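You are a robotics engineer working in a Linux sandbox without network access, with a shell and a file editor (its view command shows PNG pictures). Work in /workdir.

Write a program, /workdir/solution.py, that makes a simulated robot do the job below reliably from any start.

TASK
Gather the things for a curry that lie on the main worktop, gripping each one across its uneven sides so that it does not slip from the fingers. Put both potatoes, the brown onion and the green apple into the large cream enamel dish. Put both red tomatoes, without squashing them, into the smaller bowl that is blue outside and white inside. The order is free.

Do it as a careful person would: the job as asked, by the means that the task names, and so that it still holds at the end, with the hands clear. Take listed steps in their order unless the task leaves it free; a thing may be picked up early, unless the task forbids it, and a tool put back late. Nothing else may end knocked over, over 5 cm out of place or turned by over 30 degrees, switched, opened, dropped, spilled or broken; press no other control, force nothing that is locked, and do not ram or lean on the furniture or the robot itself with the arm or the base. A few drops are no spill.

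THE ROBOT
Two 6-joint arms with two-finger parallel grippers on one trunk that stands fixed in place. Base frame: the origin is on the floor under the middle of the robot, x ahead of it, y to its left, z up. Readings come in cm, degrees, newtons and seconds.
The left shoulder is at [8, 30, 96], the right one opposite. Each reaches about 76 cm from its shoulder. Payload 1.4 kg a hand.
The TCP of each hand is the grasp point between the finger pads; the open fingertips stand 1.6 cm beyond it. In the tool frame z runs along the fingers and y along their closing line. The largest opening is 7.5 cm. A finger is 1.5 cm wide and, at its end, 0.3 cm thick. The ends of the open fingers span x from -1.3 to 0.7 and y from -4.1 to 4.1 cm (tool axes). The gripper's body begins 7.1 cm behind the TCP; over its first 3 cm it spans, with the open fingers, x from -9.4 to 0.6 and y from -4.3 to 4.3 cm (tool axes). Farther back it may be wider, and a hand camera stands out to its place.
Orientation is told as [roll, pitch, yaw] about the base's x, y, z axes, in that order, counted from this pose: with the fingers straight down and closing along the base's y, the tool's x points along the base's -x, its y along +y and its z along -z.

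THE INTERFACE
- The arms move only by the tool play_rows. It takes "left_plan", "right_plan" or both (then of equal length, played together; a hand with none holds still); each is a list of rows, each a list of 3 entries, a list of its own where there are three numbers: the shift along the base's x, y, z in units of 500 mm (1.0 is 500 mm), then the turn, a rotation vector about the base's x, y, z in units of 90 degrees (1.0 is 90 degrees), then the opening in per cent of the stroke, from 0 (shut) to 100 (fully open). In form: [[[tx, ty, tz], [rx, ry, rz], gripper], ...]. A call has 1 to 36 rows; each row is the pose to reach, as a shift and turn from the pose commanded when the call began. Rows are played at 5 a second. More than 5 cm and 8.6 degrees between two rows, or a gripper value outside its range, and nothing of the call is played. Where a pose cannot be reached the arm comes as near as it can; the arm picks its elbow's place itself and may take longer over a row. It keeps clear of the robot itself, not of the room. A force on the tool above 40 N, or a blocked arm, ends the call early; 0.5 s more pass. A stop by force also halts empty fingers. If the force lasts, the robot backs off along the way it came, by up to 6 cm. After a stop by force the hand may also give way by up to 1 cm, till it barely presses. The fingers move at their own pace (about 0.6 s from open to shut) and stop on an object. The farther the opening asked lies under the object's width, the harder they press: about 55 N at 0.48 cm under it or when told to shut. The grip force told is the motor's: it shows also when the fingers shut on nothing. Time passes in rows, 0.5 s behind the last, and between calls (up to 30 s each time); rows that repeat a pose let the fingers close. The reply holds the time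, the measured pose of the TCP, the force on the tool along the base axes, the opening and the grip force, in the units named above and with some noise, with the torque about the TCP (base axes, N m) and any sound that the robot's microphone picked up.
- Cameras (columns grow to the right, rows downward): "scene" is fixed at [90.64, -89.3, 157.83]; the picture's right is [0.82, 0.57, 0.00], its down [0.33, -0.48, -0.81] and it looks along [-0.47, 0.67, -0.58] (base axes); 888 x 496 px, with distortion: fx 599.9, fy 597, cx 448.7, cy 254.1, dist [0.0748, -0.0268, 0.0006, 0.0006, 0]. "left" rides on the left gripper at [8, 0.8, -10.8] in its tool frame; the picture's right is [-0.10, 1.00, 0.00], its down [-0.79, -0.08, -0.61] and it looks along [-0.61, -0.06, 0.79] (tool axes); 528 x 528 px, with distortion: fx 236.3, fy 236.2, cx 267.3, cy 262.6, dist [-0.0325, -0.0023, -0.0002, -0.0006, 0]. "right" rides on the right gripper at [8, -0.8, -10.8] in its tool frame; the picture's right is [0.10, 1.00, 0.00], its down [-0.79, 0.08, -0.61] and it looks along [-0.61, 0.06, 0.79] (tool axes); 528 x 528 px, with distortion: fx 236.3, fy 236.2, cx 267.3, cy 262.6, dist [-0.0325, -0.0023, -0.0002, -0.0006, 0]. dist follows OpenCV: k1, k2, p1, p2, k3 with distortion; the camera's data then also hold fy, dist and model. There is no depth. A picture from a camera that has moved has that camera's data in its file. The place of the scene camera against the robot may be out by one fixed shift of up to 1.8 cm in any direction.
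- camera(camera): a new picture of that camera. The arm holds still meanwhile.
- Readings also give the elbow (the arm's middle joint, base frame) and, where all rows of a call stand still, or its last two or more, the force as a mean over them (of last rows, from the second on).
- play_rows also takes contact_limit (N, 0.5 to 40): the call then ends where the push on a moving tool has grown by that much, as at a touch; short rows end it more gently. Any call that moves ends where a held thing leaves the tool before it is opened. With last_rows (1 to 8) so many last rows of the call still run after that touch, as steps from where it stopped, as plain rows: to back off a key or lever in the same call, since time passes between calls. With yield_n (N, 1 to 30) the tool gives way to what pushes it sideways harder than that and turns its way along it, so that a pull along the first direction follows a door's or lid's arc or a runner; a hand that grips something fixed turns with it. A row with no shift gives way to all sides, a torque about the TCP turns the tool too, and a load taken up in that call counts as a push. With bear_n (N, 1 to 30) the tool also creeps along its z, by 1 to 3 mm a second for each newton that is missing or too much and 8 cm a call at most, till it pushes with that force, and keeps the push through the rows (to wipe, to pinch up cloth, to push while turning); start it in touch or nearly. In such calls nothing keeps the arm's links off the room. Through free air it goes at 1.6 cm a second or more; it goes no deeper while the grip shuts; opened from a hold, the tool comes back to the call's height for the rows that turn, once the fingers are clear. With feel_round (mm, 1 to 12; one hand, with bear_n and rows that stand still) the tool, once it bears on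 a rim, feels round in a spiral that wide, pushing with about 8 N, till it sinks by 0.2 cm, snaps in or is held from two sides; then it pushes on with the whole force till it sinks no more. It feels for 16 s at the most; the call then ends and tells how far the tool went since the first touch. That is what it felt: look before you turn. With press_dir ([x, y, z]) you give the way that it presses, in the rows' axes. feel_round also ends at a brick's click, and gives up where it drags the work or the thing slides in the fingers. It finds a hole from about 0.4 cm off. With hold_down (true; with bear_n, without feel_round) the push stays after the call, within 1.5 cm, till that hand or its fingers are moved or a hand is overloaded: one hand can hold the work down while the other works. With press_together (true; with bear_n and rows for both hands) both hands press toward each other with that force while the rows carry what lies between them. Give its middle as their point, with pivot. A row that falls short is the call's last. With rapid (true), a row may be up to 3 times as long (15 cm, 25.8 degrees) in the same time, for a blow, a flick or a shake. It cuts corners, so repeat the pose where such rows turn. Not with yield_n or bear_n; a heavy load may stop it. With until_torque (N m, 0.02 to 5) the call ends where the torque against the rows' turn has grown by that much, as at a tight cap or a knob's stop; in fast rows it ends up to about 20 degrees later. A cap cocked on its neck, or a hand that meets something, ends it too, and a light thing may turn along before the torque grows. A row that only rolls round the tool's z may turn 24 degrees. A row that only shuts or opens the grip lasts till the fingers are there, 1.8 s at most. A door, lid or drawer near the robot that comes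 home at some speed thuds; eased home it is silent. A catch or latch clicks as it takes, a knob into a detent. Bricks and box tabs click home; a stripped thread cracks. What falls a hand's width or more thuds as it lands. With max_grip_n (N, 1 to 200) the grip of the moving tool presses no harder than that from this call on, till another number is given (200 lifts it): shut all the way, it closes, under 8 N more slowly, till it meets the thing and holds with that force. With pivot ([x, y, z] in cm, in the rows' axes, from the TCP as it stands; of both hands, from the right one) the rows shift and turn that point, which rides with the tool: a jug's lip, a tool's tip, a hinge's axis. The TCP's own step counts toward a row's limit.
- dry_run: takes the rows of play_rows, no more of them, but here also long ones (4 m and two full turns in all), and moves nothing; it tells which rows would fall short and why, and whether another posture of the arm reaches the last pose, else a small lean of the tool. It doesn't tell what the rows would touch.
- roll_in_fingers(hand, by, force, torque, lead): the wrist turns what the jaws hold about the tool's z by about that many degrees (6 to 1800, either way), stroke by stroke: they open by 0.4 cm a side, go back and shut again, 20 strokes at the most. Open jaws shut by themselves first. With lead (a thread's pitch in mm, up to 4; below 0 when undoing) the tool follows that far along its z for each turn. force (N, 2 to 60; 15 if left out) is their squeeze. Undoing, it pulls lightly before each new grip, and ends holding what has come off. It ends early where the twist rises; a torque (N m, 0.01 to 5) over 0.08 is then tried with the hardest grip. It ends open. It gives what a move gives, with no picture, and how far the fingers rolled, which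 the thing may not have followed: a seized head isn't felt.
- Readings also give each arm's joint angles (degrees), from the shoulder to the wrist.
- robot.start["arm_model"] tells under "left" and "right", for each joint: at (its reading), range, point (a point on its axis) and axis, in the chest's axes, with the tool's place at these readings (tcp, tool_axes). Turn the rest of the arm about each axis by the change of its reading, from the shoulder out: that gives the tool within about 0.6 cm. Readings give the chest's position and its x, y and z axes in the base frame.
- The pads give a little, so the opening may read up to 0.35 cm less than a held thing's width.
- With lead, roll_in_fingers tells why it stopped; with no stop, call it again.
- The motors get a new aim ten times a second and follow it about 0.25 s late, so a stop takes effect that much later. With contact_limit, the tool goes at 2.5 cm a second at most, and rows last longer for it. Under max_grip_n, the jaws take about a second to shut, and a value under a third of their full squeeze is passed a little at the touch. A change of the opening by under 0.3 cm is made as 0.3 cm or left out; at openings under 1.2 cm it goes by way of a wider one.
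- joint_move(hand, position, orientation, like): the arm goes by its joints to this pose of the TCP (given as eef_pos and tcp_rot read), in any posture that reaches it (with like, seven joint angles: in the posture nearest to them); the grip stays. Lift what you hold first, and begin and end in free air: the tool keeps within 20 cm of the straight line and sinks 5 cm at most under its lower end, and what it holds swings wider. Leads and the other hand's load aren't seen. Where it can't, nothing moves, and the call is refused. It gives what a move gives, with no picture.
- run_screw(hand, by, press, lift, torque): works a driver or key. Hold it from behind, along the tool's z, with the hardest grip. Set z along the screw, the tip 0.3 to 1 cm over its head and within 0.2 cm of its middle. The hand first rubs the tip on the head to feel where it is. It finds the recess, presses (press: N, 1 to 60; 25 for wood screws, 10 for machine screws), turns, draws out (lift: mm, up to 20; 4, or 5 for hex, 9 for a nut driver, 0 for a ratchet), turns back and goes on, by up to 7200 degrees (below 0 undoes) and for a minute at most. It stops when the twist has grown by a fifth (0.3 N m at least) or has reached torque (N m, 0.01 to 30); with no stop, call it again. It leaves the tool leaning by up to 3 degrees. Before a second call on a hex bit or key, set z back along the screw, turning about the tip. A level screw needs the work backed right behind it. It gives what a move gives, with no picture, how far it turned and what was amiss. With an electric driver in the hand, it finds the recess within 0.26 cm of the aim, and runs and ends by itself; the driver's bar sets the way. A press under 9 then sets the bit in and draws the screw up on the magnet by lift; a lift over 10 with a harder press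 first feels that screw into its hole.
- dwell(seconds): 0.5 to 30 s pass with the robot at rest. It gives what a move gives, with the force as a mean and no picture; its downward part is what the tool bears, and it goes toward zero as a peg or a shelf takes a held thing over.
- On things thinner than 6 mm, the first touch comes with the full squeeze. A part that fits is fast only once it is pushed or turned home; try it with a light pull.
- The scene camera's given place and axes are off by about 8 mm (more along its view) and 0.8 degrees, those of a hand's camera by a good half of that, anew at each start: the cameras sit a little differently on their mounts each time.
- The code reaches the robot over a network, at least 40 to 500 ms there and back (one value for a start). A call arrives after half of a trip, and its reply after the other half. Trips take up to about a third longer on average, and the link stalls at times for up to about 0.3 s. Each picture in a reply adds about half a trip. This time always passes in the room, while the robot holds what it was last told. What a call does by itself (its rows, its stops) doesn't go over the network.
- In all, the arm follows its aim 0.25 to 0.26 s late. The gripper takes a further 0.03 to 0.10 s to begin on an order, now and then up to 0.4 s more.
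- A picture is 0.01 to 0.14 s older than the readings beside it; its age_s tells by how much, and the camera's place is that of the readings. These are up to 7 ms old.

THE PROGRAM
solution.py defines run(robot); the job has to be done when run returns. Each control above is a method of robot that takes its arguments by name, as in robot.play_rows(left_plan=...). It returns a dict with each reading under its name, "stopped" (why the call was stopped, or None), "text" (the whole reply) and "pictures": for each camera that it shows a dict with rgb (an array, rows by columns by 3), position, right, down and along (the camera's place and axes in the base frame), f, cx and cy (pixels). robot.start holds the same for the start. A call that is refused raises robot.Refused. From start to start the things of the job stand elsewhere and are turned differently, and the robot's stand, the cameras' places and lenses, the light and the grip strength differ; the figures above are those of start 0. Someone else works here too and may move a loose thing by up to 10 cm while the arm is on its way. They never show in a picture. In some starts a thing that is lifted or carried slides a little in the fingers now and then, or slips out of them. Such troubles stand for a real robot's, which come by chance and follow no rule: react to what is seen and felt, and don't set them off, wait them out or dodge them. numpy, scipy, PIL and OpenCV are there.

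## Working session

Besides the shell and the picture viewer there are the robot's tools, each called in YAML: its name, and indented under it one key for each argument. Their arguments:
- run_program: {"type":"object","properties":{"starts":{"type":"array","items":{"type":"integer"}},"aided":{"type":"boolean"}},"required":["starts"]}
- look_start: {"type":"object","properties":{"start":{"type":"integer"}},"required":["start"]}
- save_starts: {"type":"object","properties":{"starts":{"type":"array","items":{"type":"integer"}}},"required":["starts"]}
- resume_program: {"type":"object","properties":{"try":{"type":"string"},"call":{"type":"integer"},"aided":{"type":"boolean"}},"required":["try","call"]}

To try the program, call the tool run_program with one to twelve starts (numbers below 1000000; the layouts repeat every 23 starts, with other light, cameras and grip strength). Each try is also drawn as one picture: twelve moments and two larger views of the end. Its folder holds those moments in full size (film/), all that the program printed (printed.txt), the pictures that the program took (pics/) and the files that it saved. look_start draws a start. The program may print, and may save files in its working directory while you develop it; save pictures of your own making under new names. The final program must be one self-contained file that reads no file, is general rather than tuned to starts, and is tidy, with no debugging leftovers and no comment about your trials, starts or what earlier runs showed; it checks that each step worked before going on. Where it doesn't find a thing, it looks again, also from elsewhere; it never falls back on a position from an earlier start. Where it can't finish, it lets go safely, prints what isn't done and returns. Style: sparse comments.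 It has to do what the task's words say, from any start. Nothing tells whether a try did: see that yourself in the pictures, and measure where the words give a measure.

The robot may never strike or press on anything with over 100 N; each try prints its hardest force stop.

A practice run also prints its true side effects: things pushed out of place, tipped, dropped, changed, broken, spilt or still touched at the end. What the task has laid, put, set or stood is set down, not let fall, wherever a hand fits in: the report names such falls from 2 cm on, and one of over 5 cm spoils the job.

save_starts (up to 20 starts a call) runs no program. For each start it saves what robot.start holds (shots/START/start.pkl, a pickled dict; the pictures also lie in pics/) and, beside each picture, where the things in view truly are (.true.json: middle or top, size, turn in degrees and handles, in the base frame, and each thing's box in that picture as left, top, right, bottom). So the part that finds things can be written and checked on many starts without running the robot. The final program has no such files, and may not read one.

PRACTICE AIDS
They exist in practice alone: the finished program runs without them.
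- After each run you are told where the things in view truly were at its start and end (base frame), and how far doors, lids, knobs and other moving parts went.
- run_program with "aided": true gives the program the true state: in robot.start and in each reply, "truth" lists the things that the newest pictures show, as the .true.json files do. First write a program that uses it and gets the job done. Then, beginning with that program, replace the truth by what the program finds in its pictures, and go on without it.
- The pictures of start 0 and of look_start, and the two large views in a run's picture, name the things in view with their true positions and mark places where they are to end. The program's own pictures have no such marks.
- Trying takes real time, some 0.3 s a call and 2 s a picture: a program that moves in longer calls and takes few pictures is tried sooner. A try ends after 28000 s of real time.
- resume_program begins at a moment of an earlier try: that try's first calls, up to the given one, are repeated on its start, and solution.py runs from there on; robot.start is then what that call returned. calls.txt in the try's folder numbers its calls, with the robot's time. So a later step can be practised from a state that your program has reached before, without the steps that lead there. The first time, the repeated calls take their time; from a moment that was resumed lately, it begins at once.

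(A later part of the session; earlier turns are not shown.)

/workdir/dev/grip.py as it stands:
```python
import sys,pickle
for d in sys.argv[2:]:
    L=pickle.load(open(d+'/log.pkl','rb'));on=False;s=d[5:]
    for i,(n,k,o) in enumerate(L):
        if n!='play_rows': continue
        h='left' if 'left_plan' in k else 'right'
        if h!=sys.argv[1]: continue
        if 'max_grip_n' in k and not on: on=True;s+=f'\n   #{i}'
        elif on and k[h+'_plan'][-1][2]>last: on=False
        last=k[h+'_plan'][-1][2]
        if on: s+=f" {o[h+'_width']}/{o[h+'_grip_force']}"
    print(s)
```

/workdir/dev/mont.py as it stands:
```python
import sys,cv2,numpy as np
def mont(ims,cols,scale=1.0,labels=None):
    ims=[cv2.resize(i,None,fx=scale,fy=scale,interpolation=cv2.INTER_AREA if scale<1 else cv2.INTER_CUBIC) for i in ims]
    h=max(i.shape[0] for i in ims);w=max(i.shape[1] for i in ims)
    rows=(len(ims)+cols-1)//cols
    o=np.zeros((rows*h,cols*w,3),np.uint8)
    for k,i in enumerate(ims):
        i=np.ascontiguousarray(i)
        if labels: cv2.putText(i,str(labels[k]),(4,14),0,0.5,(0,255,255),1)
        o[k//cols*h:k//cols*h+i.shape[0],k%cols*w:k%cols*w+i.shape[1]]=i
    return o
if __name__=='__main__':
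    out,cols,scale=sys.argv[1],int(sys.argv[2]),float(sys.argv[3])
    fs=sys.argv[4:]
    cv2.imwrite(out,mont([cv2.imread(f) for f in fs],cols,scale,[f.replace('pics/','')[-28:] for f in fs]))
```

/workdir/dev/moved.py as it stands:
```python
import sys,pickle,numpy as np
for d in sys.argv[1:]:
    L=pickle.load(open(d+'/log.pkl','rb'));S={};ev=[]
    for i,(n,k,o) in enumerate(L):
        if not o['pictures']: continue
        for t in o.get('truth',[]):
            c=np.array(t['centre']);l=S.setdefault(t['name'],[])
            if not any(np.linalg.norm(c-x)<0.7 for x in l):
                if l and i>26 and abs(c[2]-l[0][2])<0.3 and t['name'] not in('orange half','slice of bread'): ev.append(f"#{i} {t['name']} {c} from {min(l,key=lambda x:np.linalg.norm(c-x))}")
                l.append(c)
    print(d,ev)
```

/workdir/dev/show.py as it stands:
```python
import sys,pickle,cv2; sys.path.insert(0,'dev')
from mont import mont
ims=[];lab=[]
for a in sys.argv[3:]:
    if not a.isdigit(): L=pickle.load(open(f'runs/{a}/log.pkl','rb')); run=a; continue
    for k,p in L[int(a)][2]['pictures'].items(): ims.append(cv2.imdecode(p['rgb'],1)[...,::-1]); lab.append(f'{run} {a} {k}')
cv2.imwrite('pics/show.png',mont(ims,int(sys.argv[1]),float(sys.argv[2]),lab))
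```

run_program:
  starts: [4,5,8,11]
  aided: true

```text
start 4: the program ran to its end; ended at 309 s after 188 calls; force stops 0; side effects: none; picture: runs/007_start4/film.png
truly, at the start (base frame, cm): potato middle [50.1, -30.6, 91.8], turned 94.0 degrees; enamel dish middle [66.4, -21.0, 93.8], turned 90.0 degrees; onion middle [50.6, -20.5, 92.8], turned -179.0 degrees; potato middle [53.5, -43.3, 91.8], turned 107.0 degrees; apple middle [62.4, -4.6, 92.8], turned 98.0 degrees; tomato middle [50.5, 16.6, 92.4]; porridge bowl middle [64.5, 12.0, 92.9], turned 90.0 degrees; tomato middle [51.1, 32.9, 92.4]; plate cupboard right door middle [49.8, -55.5, 49.2], turned to 0.0 degrees (shut 0.0, open 100.0)
truly, at the end (base frame, cm): potato middle [68.6, -18.3, 92.5], turned 132.0 degrees; enamel dish middle [66.4, -21.0, 93.8], turned 90.0 degrees; onion middle [65.4, -25.0, 93.5], turned -148.0 degrees; potato middle [62.0, -19.7, 93.3], turned 178.0 degrees; apple middle [70.8, -24.7, 94.7], turned 120.0 degrees; tomato middle [67.3, 11.6, 93.4]; porridge bowl middle [64.5, 12.0, 92.9], turned 90.0 degrees; tomato middle [61.7, 13.0, 94.3]
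truly, parts that move: plate cupboard right door turns from 0 (shut) to 100 (open) degrees: 0 at the start, 0 to 0 on the way, 0 at the end; sandwich press switch turns from -7 (shut) to 7 (open) degrees: -7 at the start, -7 to -7 on the way, -7 at the end; sandwich press plate turns from 0 (shut) to 100 (open) degrees: 0.1 at the start, 0 to 0.1 on the way, -0 at the end; plate cupboard left door turns from 0 (shut) to 100 (open) degrees: 0 at the start, 0 to 0 on the way, 0 at the end; worktop top drawer slides from 0 (shut) to 540 (open) mm: 0 at the start, 0 to 0 on the way, 0 at the end; filter tap turns from 0 (shut) to 60 (open) degrees: -0 at the start, -0 to -0 on the way, -0 at the end; worktop third drawer slides from 0 (shut) to 540 (open) mm: 0 at the start, 0 to 0 on the way, 0 at the end; juicer cone turns from 0 (shut) to 360 (open) degrees: -0 at the start, -0 to -0 on the way, -0 at the end

start 5: the program ran to its end; ended at 327 s after 188 calls; force stops 0; side effects: none; picture: runs/007_start5/film.png
truly, at the start (base frame, cm): potato middle [51.3, -26.6, 91.8], turned -80.0 degrees; enamel dish middle [66.4, -21.0, 93.8], turned 90.0 degrees; onion middle [50.6, -12.4, 92.8], turned -178.0 degrees; potato middle [63.1, -42.3, 91.8], turned -144.0 degrees; apple middle [59.8, -2.3, 92.8], turned 117.0 degrees; tomato middle [52.6, 25.3, 92.4]; porridge bowl middle [64.5, 12.0, 92.9], turned 90.0 degrees; tomato middle [60.6, 36.5, 92.4]; worktop top drawer middle [74.7, 29.2, 78.8], slid to 0.0 (shut 0.0, open 54.0); slice of bread middle [80.6, -38.2, 92.1]; worktop third drawer middle [74.7, 29.2, 64.8], slid to 0.0 (shut 0.0, open 54.0); orange half middle [78.5, 12.5, 93.0], turned 90.0 degrees; plate cupboard left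 door middle [49.8, -15.1, 49.2], turned to 0.0 degrees (shut 0.0, open 100.0); sandwich press switch middle [82.7, -26.5, 92.5], turned to -7.0 degrees (shut -7.0, open 7.0); bread board middle [80.5, -44.5, 90.7], turned 90.0 degrees; sponge middle [78.0, 53.0, 91.6]
truly, at the end (base frame, cm): potato middle [69.4, -17.0, 92.9], turned -26.0 degrees; enamel dish middle [66.4, -20.7, 93.8], turned 90.0 degrees; onion middle [68.7, -23.3, 93.5], turned 175.0 degrees; potato middle [63.1, -25.9, 93.5], turned 159.0 degrees; apple middle [62.4, -19.1, 93.6], turned 123.0 degrees; tomato middle [67.2, 11.3, 93.5]; porridge bowl middle [64.5, 12.0, 92.9], turned 90.0 degrees; tomato middle [61.4, 12.4, 94.3]
truly, parts that move: worktop top drawer slides from 0 (shut) to 540 (open) mm: 0 at the start, 0 to 0 on the way, 0 at the end; worktop third drawer slides from 0 (shut) to 540 (open) mm: 0 at the start, 0 to 0 on the way, 0 at the end; plate cupboard left door turns from 0 (shut) to 100 (open) degrees: 0 at the start, 0 to 0 on the way, 0 at the end; sandwich press switch turns from -7 (shut) to 7 (open) degrees: -7 at the start, -7 to -7 on the way, -7 at the end; sandwich press plate turns from 0 (shut) to 100 (open) degrees: 0.1 at the start, 0 to 0.1 on the way, -0 at the end; kitchen scale tare button slides from 0 (shut) to 2 (open) mm: -0 at the start, -0 to -0 on the way, -0 at the end; filter tap turns from 0 (shut) to 60 (open) degrees: -0 at the start, -0 to -0 on the way, -0 at the end; juicer cone turns from 0 (shut) to 360 (open) degrees: -0 at the start, -0 to -0 on the way, -0 at the end

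start 8: the program ran to its end; ended at 274 s after 176 calls; force stops 0; side effects: none; picture: runs/007_start8/film.png
truly, at the start (base frame, cm): potato middle [53.6, -38.6, 91.8], turned -84.0 degrees; enamel dish middle [66.4, -21.0, 93.8], turned 90.0 degrees; onion middle [50.1, -24.6, 92.8], turned -2.0 degrees; potato middle [52.6, -52.2, 91.8], turned -73.0 degrees; apple middle [51.6, 4.0, 92.8], turned -4.0 degrees; tomato middle [51.1, 22.2, 92.4]; porridge bowl middle [64.5, 12.0, 92.9], turned 90.0 degrees; tomato middle [56.6, 35.5, 92.4]; worktop top drawer middle [74.7, 29.2, 78.8], slid to 0.0 (shut 0.0, open 54.0); worktop third drawer middle [74.7, 29.2, 64.8], slid to 0.0 (shut 0.0, open 54.0); orange half middle [78.5, 12.5, 93.0], turned 90.0 degrees; plastic board middle [78.5, 8.2, 90.6], turned 90.0 degrees; sponge middle [78.0, 53.0, 91.6]
truly, at the end (base frame, cm): potato middle [66.5, -27.0, 95.6], turned 37.0 degrees; enamel dish middle [66.4, -21.0, 93.8], turned 90.0 degrees; onion middle [68.9, -23.3, 93.5], turned 13.0 degrees; potato middle [62.2, -22.4, 93.4], turned 11.0 degrees; apple middle [66.3, -16.7, 93.6], turned -26.0 degrees; tomato middle [67.2, 11.0, 93.5]; porridge bowl middle [64.5, 12.0, 92.9], turned 90.0 degrees; tomato middle [62.0, 13.8, 94.2]
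truly, parts that move: worktop top drawer slides from 0 (shut) to 540 (open) mm: 0 at the start, 0 to 0 on the way, 0 at the end; worktop third drawer slides from 0 (shut) to 540 (open) mm: 0 at the start, 0 to 0 on the way, 0 at the end; sandwich press switch turns from -7 (shut) to 7 (open) degrees: -7 at the start, -7 to -7 on the way, -7 at the end; sandwich press plate turns from 0 (shut) to 100 (open) degrees: 0.1 at the start, -0 to 0.1 on the way, -0 at the end; plate cupboard left door turns from 0 (shut) to 100 (open) degrees: 0 at the start, 0 to 0 on the way, 0 at the end; kitchen scale tare button slides from 0 (shut) to 2 (open) mm: -0 at the start, -0 to -0 on the way, -0 at the end; plate cupboard right door turns from 0 (shut) to 100 (open) degrees: 0 at the start, 0 to 0 on the way, 0 at the end; filter tap turns from 0 (shut) to 60 (open) degrees: -0 at the start, -0 to -0 on the way, -0 at the end

start 11: the program ran to its end; ended at 365 s after 173 calls; force stops 0; side effects: none; picture: runs/007_start11/film.png
truly, at the start (base frame, cm): potato middle [44.5, -38.3, 91.8], turned 86.0 degrees; enamel dish middle [61.4, -26.0, 93.8], turned 90.0 degrees; onion middle [43.5, -21.6, 92.8], turned 94.0 degrees; potato middle [50.4, -49.0, 91.8], turned -131.0 degrees; apple middle [49.1, -9.0, 92.8], turned 119.0 degrees; tomato middle [44.1, 5.8, 92.4]; porridge bowl middle [59.5, 7.0, 92.9], turned 90.0 degrees; tomato middle [55.2, 28.5, 92.4]; worktop top drawer middle [69.7, 24.2, 78.8], slid to 0.0 (shut 0.0, open 54.0); plate cupboard right door middle [44.8, -60.5, 49.2], turned to 0.0 degrees (shut 0.0, open 100.0)
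truly, at the end (base frame, cm): potato middle [64.9, -24.2, 92.6], turned 145.0 degrees; enamel dish middle [61.4, -26.0, 93.8], turned 90.0 degrees; onion middle [58.3, -28.5, 93.7], turned 99.0 degrees; potato middle [64.5, -29.0, 93.8], turned 59.0 degrees; apple middle [58.5, -21.5, 94.2], turned 66.0 degrees; tomato middle [61.6, 5.5, 93.4]; porridge bowl middle [59.5, 7.0, 92.9], turned 90.0 degrees; tomato middle [57.0, 9.1, 94.6]; filter tap middle [81.0, 33.0, 104.2], turned to -0.0 degrees (shut 0.0, open 60.0); sponge middle [73.0, 48.0, 91.6]
truly, parts that move: worktop top drawer slides from 0 (shut) to 540 (open) mm: 0 at the start, 0 to 0 on the way, 0 at the end; plate cupboard right door turns from 0 (shut) to 100 (open) degrees: 0 at the start, 0 to 0 on the way, 0 at the end; filter tap turns from 0 (shut) to 60 (open) degrees: -0 at the start, -0 to -0 on the way, -0 at the end; sandwich press switch turns from -7 (shut) to 7 (open) degrees: -7 at the start, -7 to -7 on the way, -7 at the end; sandwich press plate turns from 0 (shut) to 100 (open) degrees: 0.1 at the start, 0 to 0.1 on the way, -0 at the end; plate cupboard left door turns from 0 (shut) to 100 (open) degrees: 0 at the start, 0 to 0 on the way, 0 at the end; kitchen scale tare button slides from 0 (shut) to 2 (open) mm: -0 at the start, -0 to -0 on the way, -0 at the end; worktop third drawer slides from 0 (shut) to 540 (open) mm: 0 at the start, 0 to 0 on the way, 0 at the end
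```

```bash
cd /workdir; grep -H SETBACK runs/007*/trace.txt; cat runs/007*/printed.txt; grep -c "LOAD False" runs/007*/trace.txt; python3 dev/rel.py runs/007*; python3 dev/grip.py left runs/007*; python3 dev/moved.py runs/007*
```

```text
runs/007_start11/trace.txt:3
runs/007_start4/trace.txt:6
runs/007_start5/trace.txt:4
runs/007_start8/trace.txt:5
runs/007_start11
  on g30 c2.3 tilt24 slope-5 plan [-3.5 -2.  93.3] lag [0.1 0.  0.1] err [ 0.2 -0.   0. ] end [-3.2 -2.3 93.2] fall 0.2
  po g0 c3.4 tilt36 slope11 plan [ 1.4  3.4 93.6] lag [0.  0.  0.1] err [-0.1 -0.  -0.1] end [ 2.5  2.5 92.7] fall 1.0
  ap g26 c4.4 tilt26 slope15 plan [-3.3  4.6 94.8] lag [-0.1  0.2  0.1] err [ 0.2  0.1 -0.1] end [-3.2  4.9 94.8] fall 0.0
  po g4 c9.2 tilt41 slope-29 plan [ 4.6 -2.9 94.6] lag [-0.1 -0.   0.4] err [0.1 0.1 0.1] end [ 3.1 -3.  94. ] fall 1.1
  to g7 c1.6 tilt43 slope-3 plan [ 1.4 -0.7 93.6] lag [-0.2 -0.  -0.1] err [ 0.1 -0.2  0.3] end [ 1.8 -1.6 93.4] fall 0.4
  to g15 c4.3 tilt32 slope3 plan [-2.7  1.9 94.7] lag [-0.1  0.2  0.1] err [ 0.2 -0.   0.2] end [-2.5  2.1 94.6] fall 0.4
runs/007_start4
  po g2 c4.4 tilt45 slope12 plan [-1.   2.8 93.7] lag [-0.3 -0.1  0.1] err [ 0.  -0.1  0. ] end [ 0.4  2.1 92.7] fall 1.2
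  on g31 c3.9 tilt41 slope-15 plan [-1.2 -3.4 93.9] lag [-0.2  0.  -0.3] err [-0.2 -0.2  0.1] end [-0.9 -4.  93.1] fall 0.6
  po g37 c10.6 tilt41 slope8 plan [-4.2  2.1 95. ] lag [-0.   0.1  0.3] err [-0.3 -0.3 -0. ] end [-4.3  1.4 93.5] fall 1.9
  ap g51 c12.4 tilt54 slope-23 plan [ 3.9 -3.3 96.3] lag [0.1 0.1 0.6] err [-0.2 -0.1  0.1] end [ 4.4 -3.7 95. ] fall 2.0
  to g12 c1.3 tilt53 slope1 plan [ 2.3 -0.1 93.6] lag [-0.   0.   0.3] err [-0.2 -0.   0.3] end [ 2.7 -0.4 93.4] fall 0.8
  to g10 c4.7 tilt43 slope-0 plan [-2.3  1.3 94.8] lag [-0.2  0.1  0.1] err [-0.2 -0.1  0.2] end [-2.8  1.  94.3] fall 0.8
runs/007_start5
  on g31 c3.5 tilt47 slope-8 plan [ 1.4 -2.3 93.4] lag [-0.2 -0.1  0.2] err [ 0.  -0.2 -0.2] end [ 2.1 -2.7 93.1] fall 0.3
  po g14 c3.6 tilt48 slope21 plan [ 0.5  4.2 93.7] lag [ 0.  -0.4  0.8] err [ 0.4  0.2 -0. ] end [ 2.5  3.5 93.1] fall 1.4
  ap g45 c3.6 tilt43 slope7 plan [-2.9  1.  94.4] lag [-0.  -0.   1.2] err [ 0.1 -0.2  0.1] end [-4.1  0.8 93.9] fall 1.8
  po g52 c9.9 tilt44 slope-20 plan [-3.5 -5.7 94.8] lag [ 0.1 -0.2  0.7] err [0.  0.1 1. ] end [-3.3 -5.2 93.7] fall 2.8
  to g12 c0.9 tilt51 slope0 plan [ 2.  -0.7 93.4] lag [-0.1 -0.   0.1] err [-0.   0.   0.3] end [ 2.6 -0.7 93.4] fall 0.4
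  to g31 c4.4 tilt42 slope-0 plan [-2.5  0.6 94.4] lag [-0.2  0.2  1. ] err [ 0.  -0.1  0.2] end [-3.1  0.4 94.3] fall 1.3
runs/007_start8
  on g28 c3.0 tilt45 slope-9 plan [ 1.1 -2.7 93.4] lag [ 0.  -0.1  0.3] err [-0.4  0.2  0. ] end [ 1.6 -2.9 93.1] fall 0.6
  ap g35 c5.3 tilt49 slope16 plan [-1.1  3.4 94.4] lag [-0.1  0.2  0.1] err [-0.2 -0.1  0.2] end [-0.7  3.9 93.8] fall 1.0
  po g31 c3.6 tilt34 slope-3 plan [-4.3 -1.4 93.5] lag [ 0.  -0.5  0.5] err [0.3 0.  0.5] end [-4.  -1.8 94.2] fall 0.2
  po g25 c18.8 tilt43 slope-19 plan [-0.6 -6.5 96. ] lag [0.  0.3 0.3] err [0.1 0.2 0.1] end [ 0.1 -6.  95.8] fall 0.6
  to g9 c1.3 tilt50 slope-0 plan [ 1.9 -0.8 93.6] lag [-0.1 -0.  -0. ] err [0.1 0.  0.4] end [ 2.7 -1.  93.5] fall 0.4
  to g20 c5.7 tilt39 slope4 plan [-1.9  1.9 94.9] lag [-0.3  0.1 -0. ] err [ 0.  -0.1  0.2] end [-2.5  1.8 94.2] fall 0.9
007_start11
   #136 5.8/4.9 5.8/5.1 5.8/5.1 5.8/5.0
   #159 5.83/5.9 5.83/5.9 5.83/5.9 5.83/5.6
007_start4
   #147 5.8/6.0 5.8/5.2 5.8/4.1 5.8/4.6 5.8/5.1
   #174 5.82/5.9 5.8/5.5 5.8/5.7 5.8/5.6
007_start5
   #150 5.85/4.3 5.85/4.4 5.85/4.6 5.85/4.5
   #174 5.91/6.8 5.89/6.5 5.91/6.7 5.91/5.9
007_start8
   #138 5.85/6.9 5.81/5.9 5.81/6.1 5.81/5.9
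   #162 5.89/6.7 5.89/6.1 5.89/6.1 5.89/6.6
runs/007_start11 ['#99 rooibos tea bag [ 92.5 -59.3  90.9] from [ 92.5 -54.7  90.9]']
runs/007_start4 []
runs/007_start5 []
runs/007_start8 []
```

```bash
cd /workdir && grep "LOAD False" runs/007*/trace.txt | sed 's/look.*LOAD/LOAD/'; sed -n '/^8[0-9] /,/^13[5-9] /p' runs/007_start5/trace.txt | grep -v scene | cut -c1-190; python3 dev/show.py 4 0.7 007_start4 $(grep "LOAD False" runs/007_start4/trace.txt | cut -d' ' -f1 | sed -n '1p;3p;4p;6p') 007_start5 $(grep "right.*LOAD" runs/007_start5/trace.txt | cut -d' ' -f1 | tail -4)
```

```text
runs/007_start11/trace.txt:43 LOAD False [-0.29  0.    0.25]
runs/007_start11/trace.txt:65 LOAD False [-0.55  0.    0.13]
runs/007_start11/trace.txt:143 LOAD False [-0.22  0.   -0.07]
runs/007_start4/trace.txt:46 LOAD False [-0.43  0.    0.01]
runs/007_start4/trace.txt:72 LOAD False [-0.48  0.    0.01]
runs/007_start4/trace.txt:96 LOAD False [-0.31  0.    0.4 ]
runs/007_start4/trace.txt:131 LOAD False [-0.88  0.   -0.56]
runs/007_start4/trace.txt:157 LOAD False [-0.12 -0.    0.2 ]
runs/007_start4/trace.txt:181 LOAD False [-0.17  0.    0.16]
runs/007_start5/trace.txt:42 LOAD False [-0.37  0.    0.2 ]
runs/007_start5/trace.txt:70 LOAD False [-0.35  0.    0.81]
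runs/007_start5/trace.txt:97 LOAD False [-0.34  0.   -0.42]
runs/007_start5/trace.txt:157 LOAD False [0.15 0.   0.29]
runs/007_start8/trace.txt:45 LOAD False [-0.34  0.    0.13]
runs/007_start8/trace.txt:72 LOAD False [-0.54 -0.   -0.61]
runs/007_start8/trace.txt:95 LOAD False [0.38 0.   0.7 ]
runs/007_start8/trace.txt:145 LOAD False [-0.16 -0.    0.09]
runs/007_start8/trace.txt:169 LOAD False [-0.2   0.   -0.12]
80   t137 r n6 at [61.16 -1.51 97.71] w 7.5 0.1 F [-8.6, -4.0, -2.0] 
81   t139 r n3 at [61.11 -1.46 97.57] w 7.5 0.0 F [-11.9, -6.9, -4.2] 
82 look right ap[61.1 -1.6 93.2] to[61.4 37.  92.4] 
83   t141 r n3 at [61.08 -1.4  97.37] w 7.5 0.1 F [1.4, 1.0, 1.6] 
84   t142 r n5 at [61.04 -1.69 95.24] w 7.5 0.0 F [-1.6, -1.2, 0.7] 
85   t144 r n3 at [60.9  -1.55 95.02] w 7.5 0.1 F [-5.2, -3.2, -0.9] 
86 look right ap[61.  -1.5 93.2] to[61.4 37.  92.4] 
87   t146 r n5 at [61.06 -1.47 92.54] w 7.5 0.0 F [-4.1, -3.0, -0.7] 
88 look right to[61.4 37.  92.4] 
89   t149 r n6 at [61.06 -1.46 92.56] w 6.78 19.1 F [-4.8, -2.8, -0.2] 
90   t152 r n9 at [60.83 -1.61 99.9 ] w 6.76 18.1 F [2.3, 0.8, -2.2] 
91 look right  LOAD True [-0.34 -0.   -0.42]
PLAN right dish c4.4 tilt43 slope2 q456 [35. -3. -6.] span48.2 h8.0 p[ 64.69 -20.12  94.15] load at [-3.25 -0.05 94.69]
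92   t154 r n4 at [ 60.44  -1.88 100.93] w 6.76 18.2 F [-0.2, 0.2, -4.5] 
93   t157 r n10 at [ 64.91 -20.36 101.65] w 6.76 18.1 F [6.1, 1.5, -0.4] 
95 look right on[ 69.8 -22.7  93. ] po[ 70.3 -16.6  93. ]148 di[ 67.9 -20.1  97.5] LOAD True [-0.34  0.   -0.42]
PLAN right dish c3.6 tilt43 slope7 q456 [36.  2. -8.] span48.6 h8.5 p[ 65.09 -18.96  93.86] load at [-2.88  1.03 94.4 ]
96   t162 r n11 at [ 65.06 -18.97  95.08] w 6.76 18.3 F [-8.0, -2.5, -0.6] 
97 look right  LOAD False [-0.34  0.   -0.42]
98   t163 r n3 at [ 65.12 -18.98  95.1 ] w 7.5 0.1 F [-8.2, -1.2, -1.8] 
99   t166 r n7 at [ 65.49 -19.44 101.86] w 7.5 0.0 F [-0.5, 0.0, -1.7] 
100   t171 r n23 at [ 61.86 -24.83 108.95] w 7.5 0.0 F [-3.0, 1.2, -3.1] 
101 look right po[ 70.5 -16.4  93.1]154 ap[ 63.7 -19.3  94.3] on[ 70.  -22.5  93. ] po[ 65.1 -41.2  92. ]60 di[ 68.  -20.   97.5] 
PLAN right potato c9.2 tilt52 slope-5 q456 [45. 42. 51.] span49.7 h10.0 p[ 64.69 -41.47  92.23] c[-0.02 -0.    0.44]
103   t180 r n31 at [ 64.76 -41.33 102.7 ] w 7.5 0.0 F [-5.3, 2.1, -1.7] 
105 look right to[53.5 25.8 92.3] po[ 64.9 -41.4  91.9]48 ap[ 63.8 -19.3  94.1] 
PLAN right potato c5.9 tilt52 slope-5 q456 [45. 42. 51.] span49.7 h10.0 p[ 64.6  -41.6   92.21] c[-0.02 -0.    0.44]
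106   t183 r n7 at [ 64.52 -41.17  97.54] w 7.5 0.0 F [0.2, -0.5, 1.2] 
107   t185 r n3 at [ 64.39 -41.39  97.3 ] w 7.5 0.1 F [-7.0, 3.6, -1.9] 
108 look right to[53.5 25.8 92.3] po[ 64.9 -41.4  91.9]47 
109   t187 r n5 at [ 64.45 -41.43  95.05] w 7.5 0.1 F [-8.3, 3.5, -1.0] 
110   t188 r n3 at [ 64.53 -41.47  94.45] w 7.5 0.0 F [1.7, -0.9, 1.0] 
111   t190 r n3 at [ 64.52 -41.61  94.92] w 7.5 0.1 F [-5.5, 3.5, -1.6] 
112 look right to[53.5 25.8 92.3] po[ 64.8 -41.5  92. ]46 
113   t192 r n5 at [ 64.64 -41.74  92.67] w 7.5 0.0 F [-1.0, 0.6, 2.0] 
114   t193 r n3 at [ 64.48 -41.68  92.09] w 7.5 0.1 F [0.6, -0.2, 1.3] 
115 look right to[53.5 25.7 92.3] 
116   t197 r n6 at [ 64.5  -41.67  91.95] w 5.64 18.1 F [0.7, -0.6, 1.3] 
117   t200 r n10 at [ 64.01 -41.53 101.29] w 5.64 18.2 F [0.2, 0.0, -2.8] 
118 look right to[53.4 25.7 92.3] LOAD True [-0.62  0.   -0.01]
PLAN right dish c16.6 tilt37 slope-20 q456 [48. -5. 27.] span49.7 h7.5 p[ 64.42 -26.13  95.28] load at [-3.07 -5.69 95.6 ]
119   t204 r n10 at [ 63.2  -24.93 100.94] w 5.64 18.9 F [-2.1, -0.9, -4.0] 
121 look right ap[ 63.8 -19.1  94. ] on[ 70.  -22.6  93. ] di[ 67.9 -20.   97.5] LOAD True [0.32 0.   0.76]
PLAN right dish c9.6 tilt44 slope-20 q456 [ 38. -17.  11.] span48.2 h8.0 p[ 64.14 -25.39  95.56] load at [-3.46 -5.66 94.82]
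122   t207 r n5 at [ 62.59 -23.96 102.99] w 5.64 19.0 F [10.2, 1.3, 0.7] 
123   t209 r n7 at [ 63.73 -23.81 102.7 ] w 5.64 18.6 F [7.0, 1.8, 0.7] 
125 look right ap[ 63.8 -19.1  94. ] on[ 70.  -22.5  93. ] po[ 70.5 -16.4  93.1]146 di[ 67.9 -19.9  97.5] LOAD True [0.34 0.   0.77]
PLAN right dish c9.9 tilt44 slope-20 q456 [ 38. -17.  11.] span48.3 h8.0 p[ 64.15 -25.31  95.58] load at [-3.46 -5.66 94.82]
126   t214 r n10 at [ 64.28 -25.55  96.24] w 5.64 18.2 F [-5.2, -0.2, -1.5] 
127 look right  LOAD True [-0.37  0.    0.29]
128   t216 r n3 at [ 64.51 -25.45  96.34] w 6.65 0.3 F [0.8, 0.6, 1.6] 
129   t218 r n7 at [ 64.77 -23.94 103.04] w 6.65 0.1 F [0.1, -0.7, -2.5] 
130   t220 r n3 at [ 64.78 -23.95 103.09] w 7.5 0.2 F [-0.6, 0.3, -2.0] 
131   t226 r n27 at [ 61.62 -25.43 108.94] w 7.5 0.1 F [1.1, 0.2, -0.2] 
132 look right po[ 70.8 -16.1  93.2]154 ap[ 63.8 -18.5  94.1] po[ 64.9 -25.2  93. ]-22 on[ 70.5 -21.8  93. ] di[ 67.9 -19.9  97.5] 
PLAN left tomato c0.8 tilt12 slope-0 q456 [71.  1.  3.] span49.2 h9.0 p[53.22 25.78 92.31] c[-0.36 -0.    0.05]
134   t233 r n22 at [ 37.06 -29.86 112.18] w 7.5 0.1 F [2.7, -0.1, 3.0] 
135   t236 l n10 at [ 53.11  25.78 101.3 ] w 7.5 0.0 F [-6.9, 0.4, -2.5] 
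```

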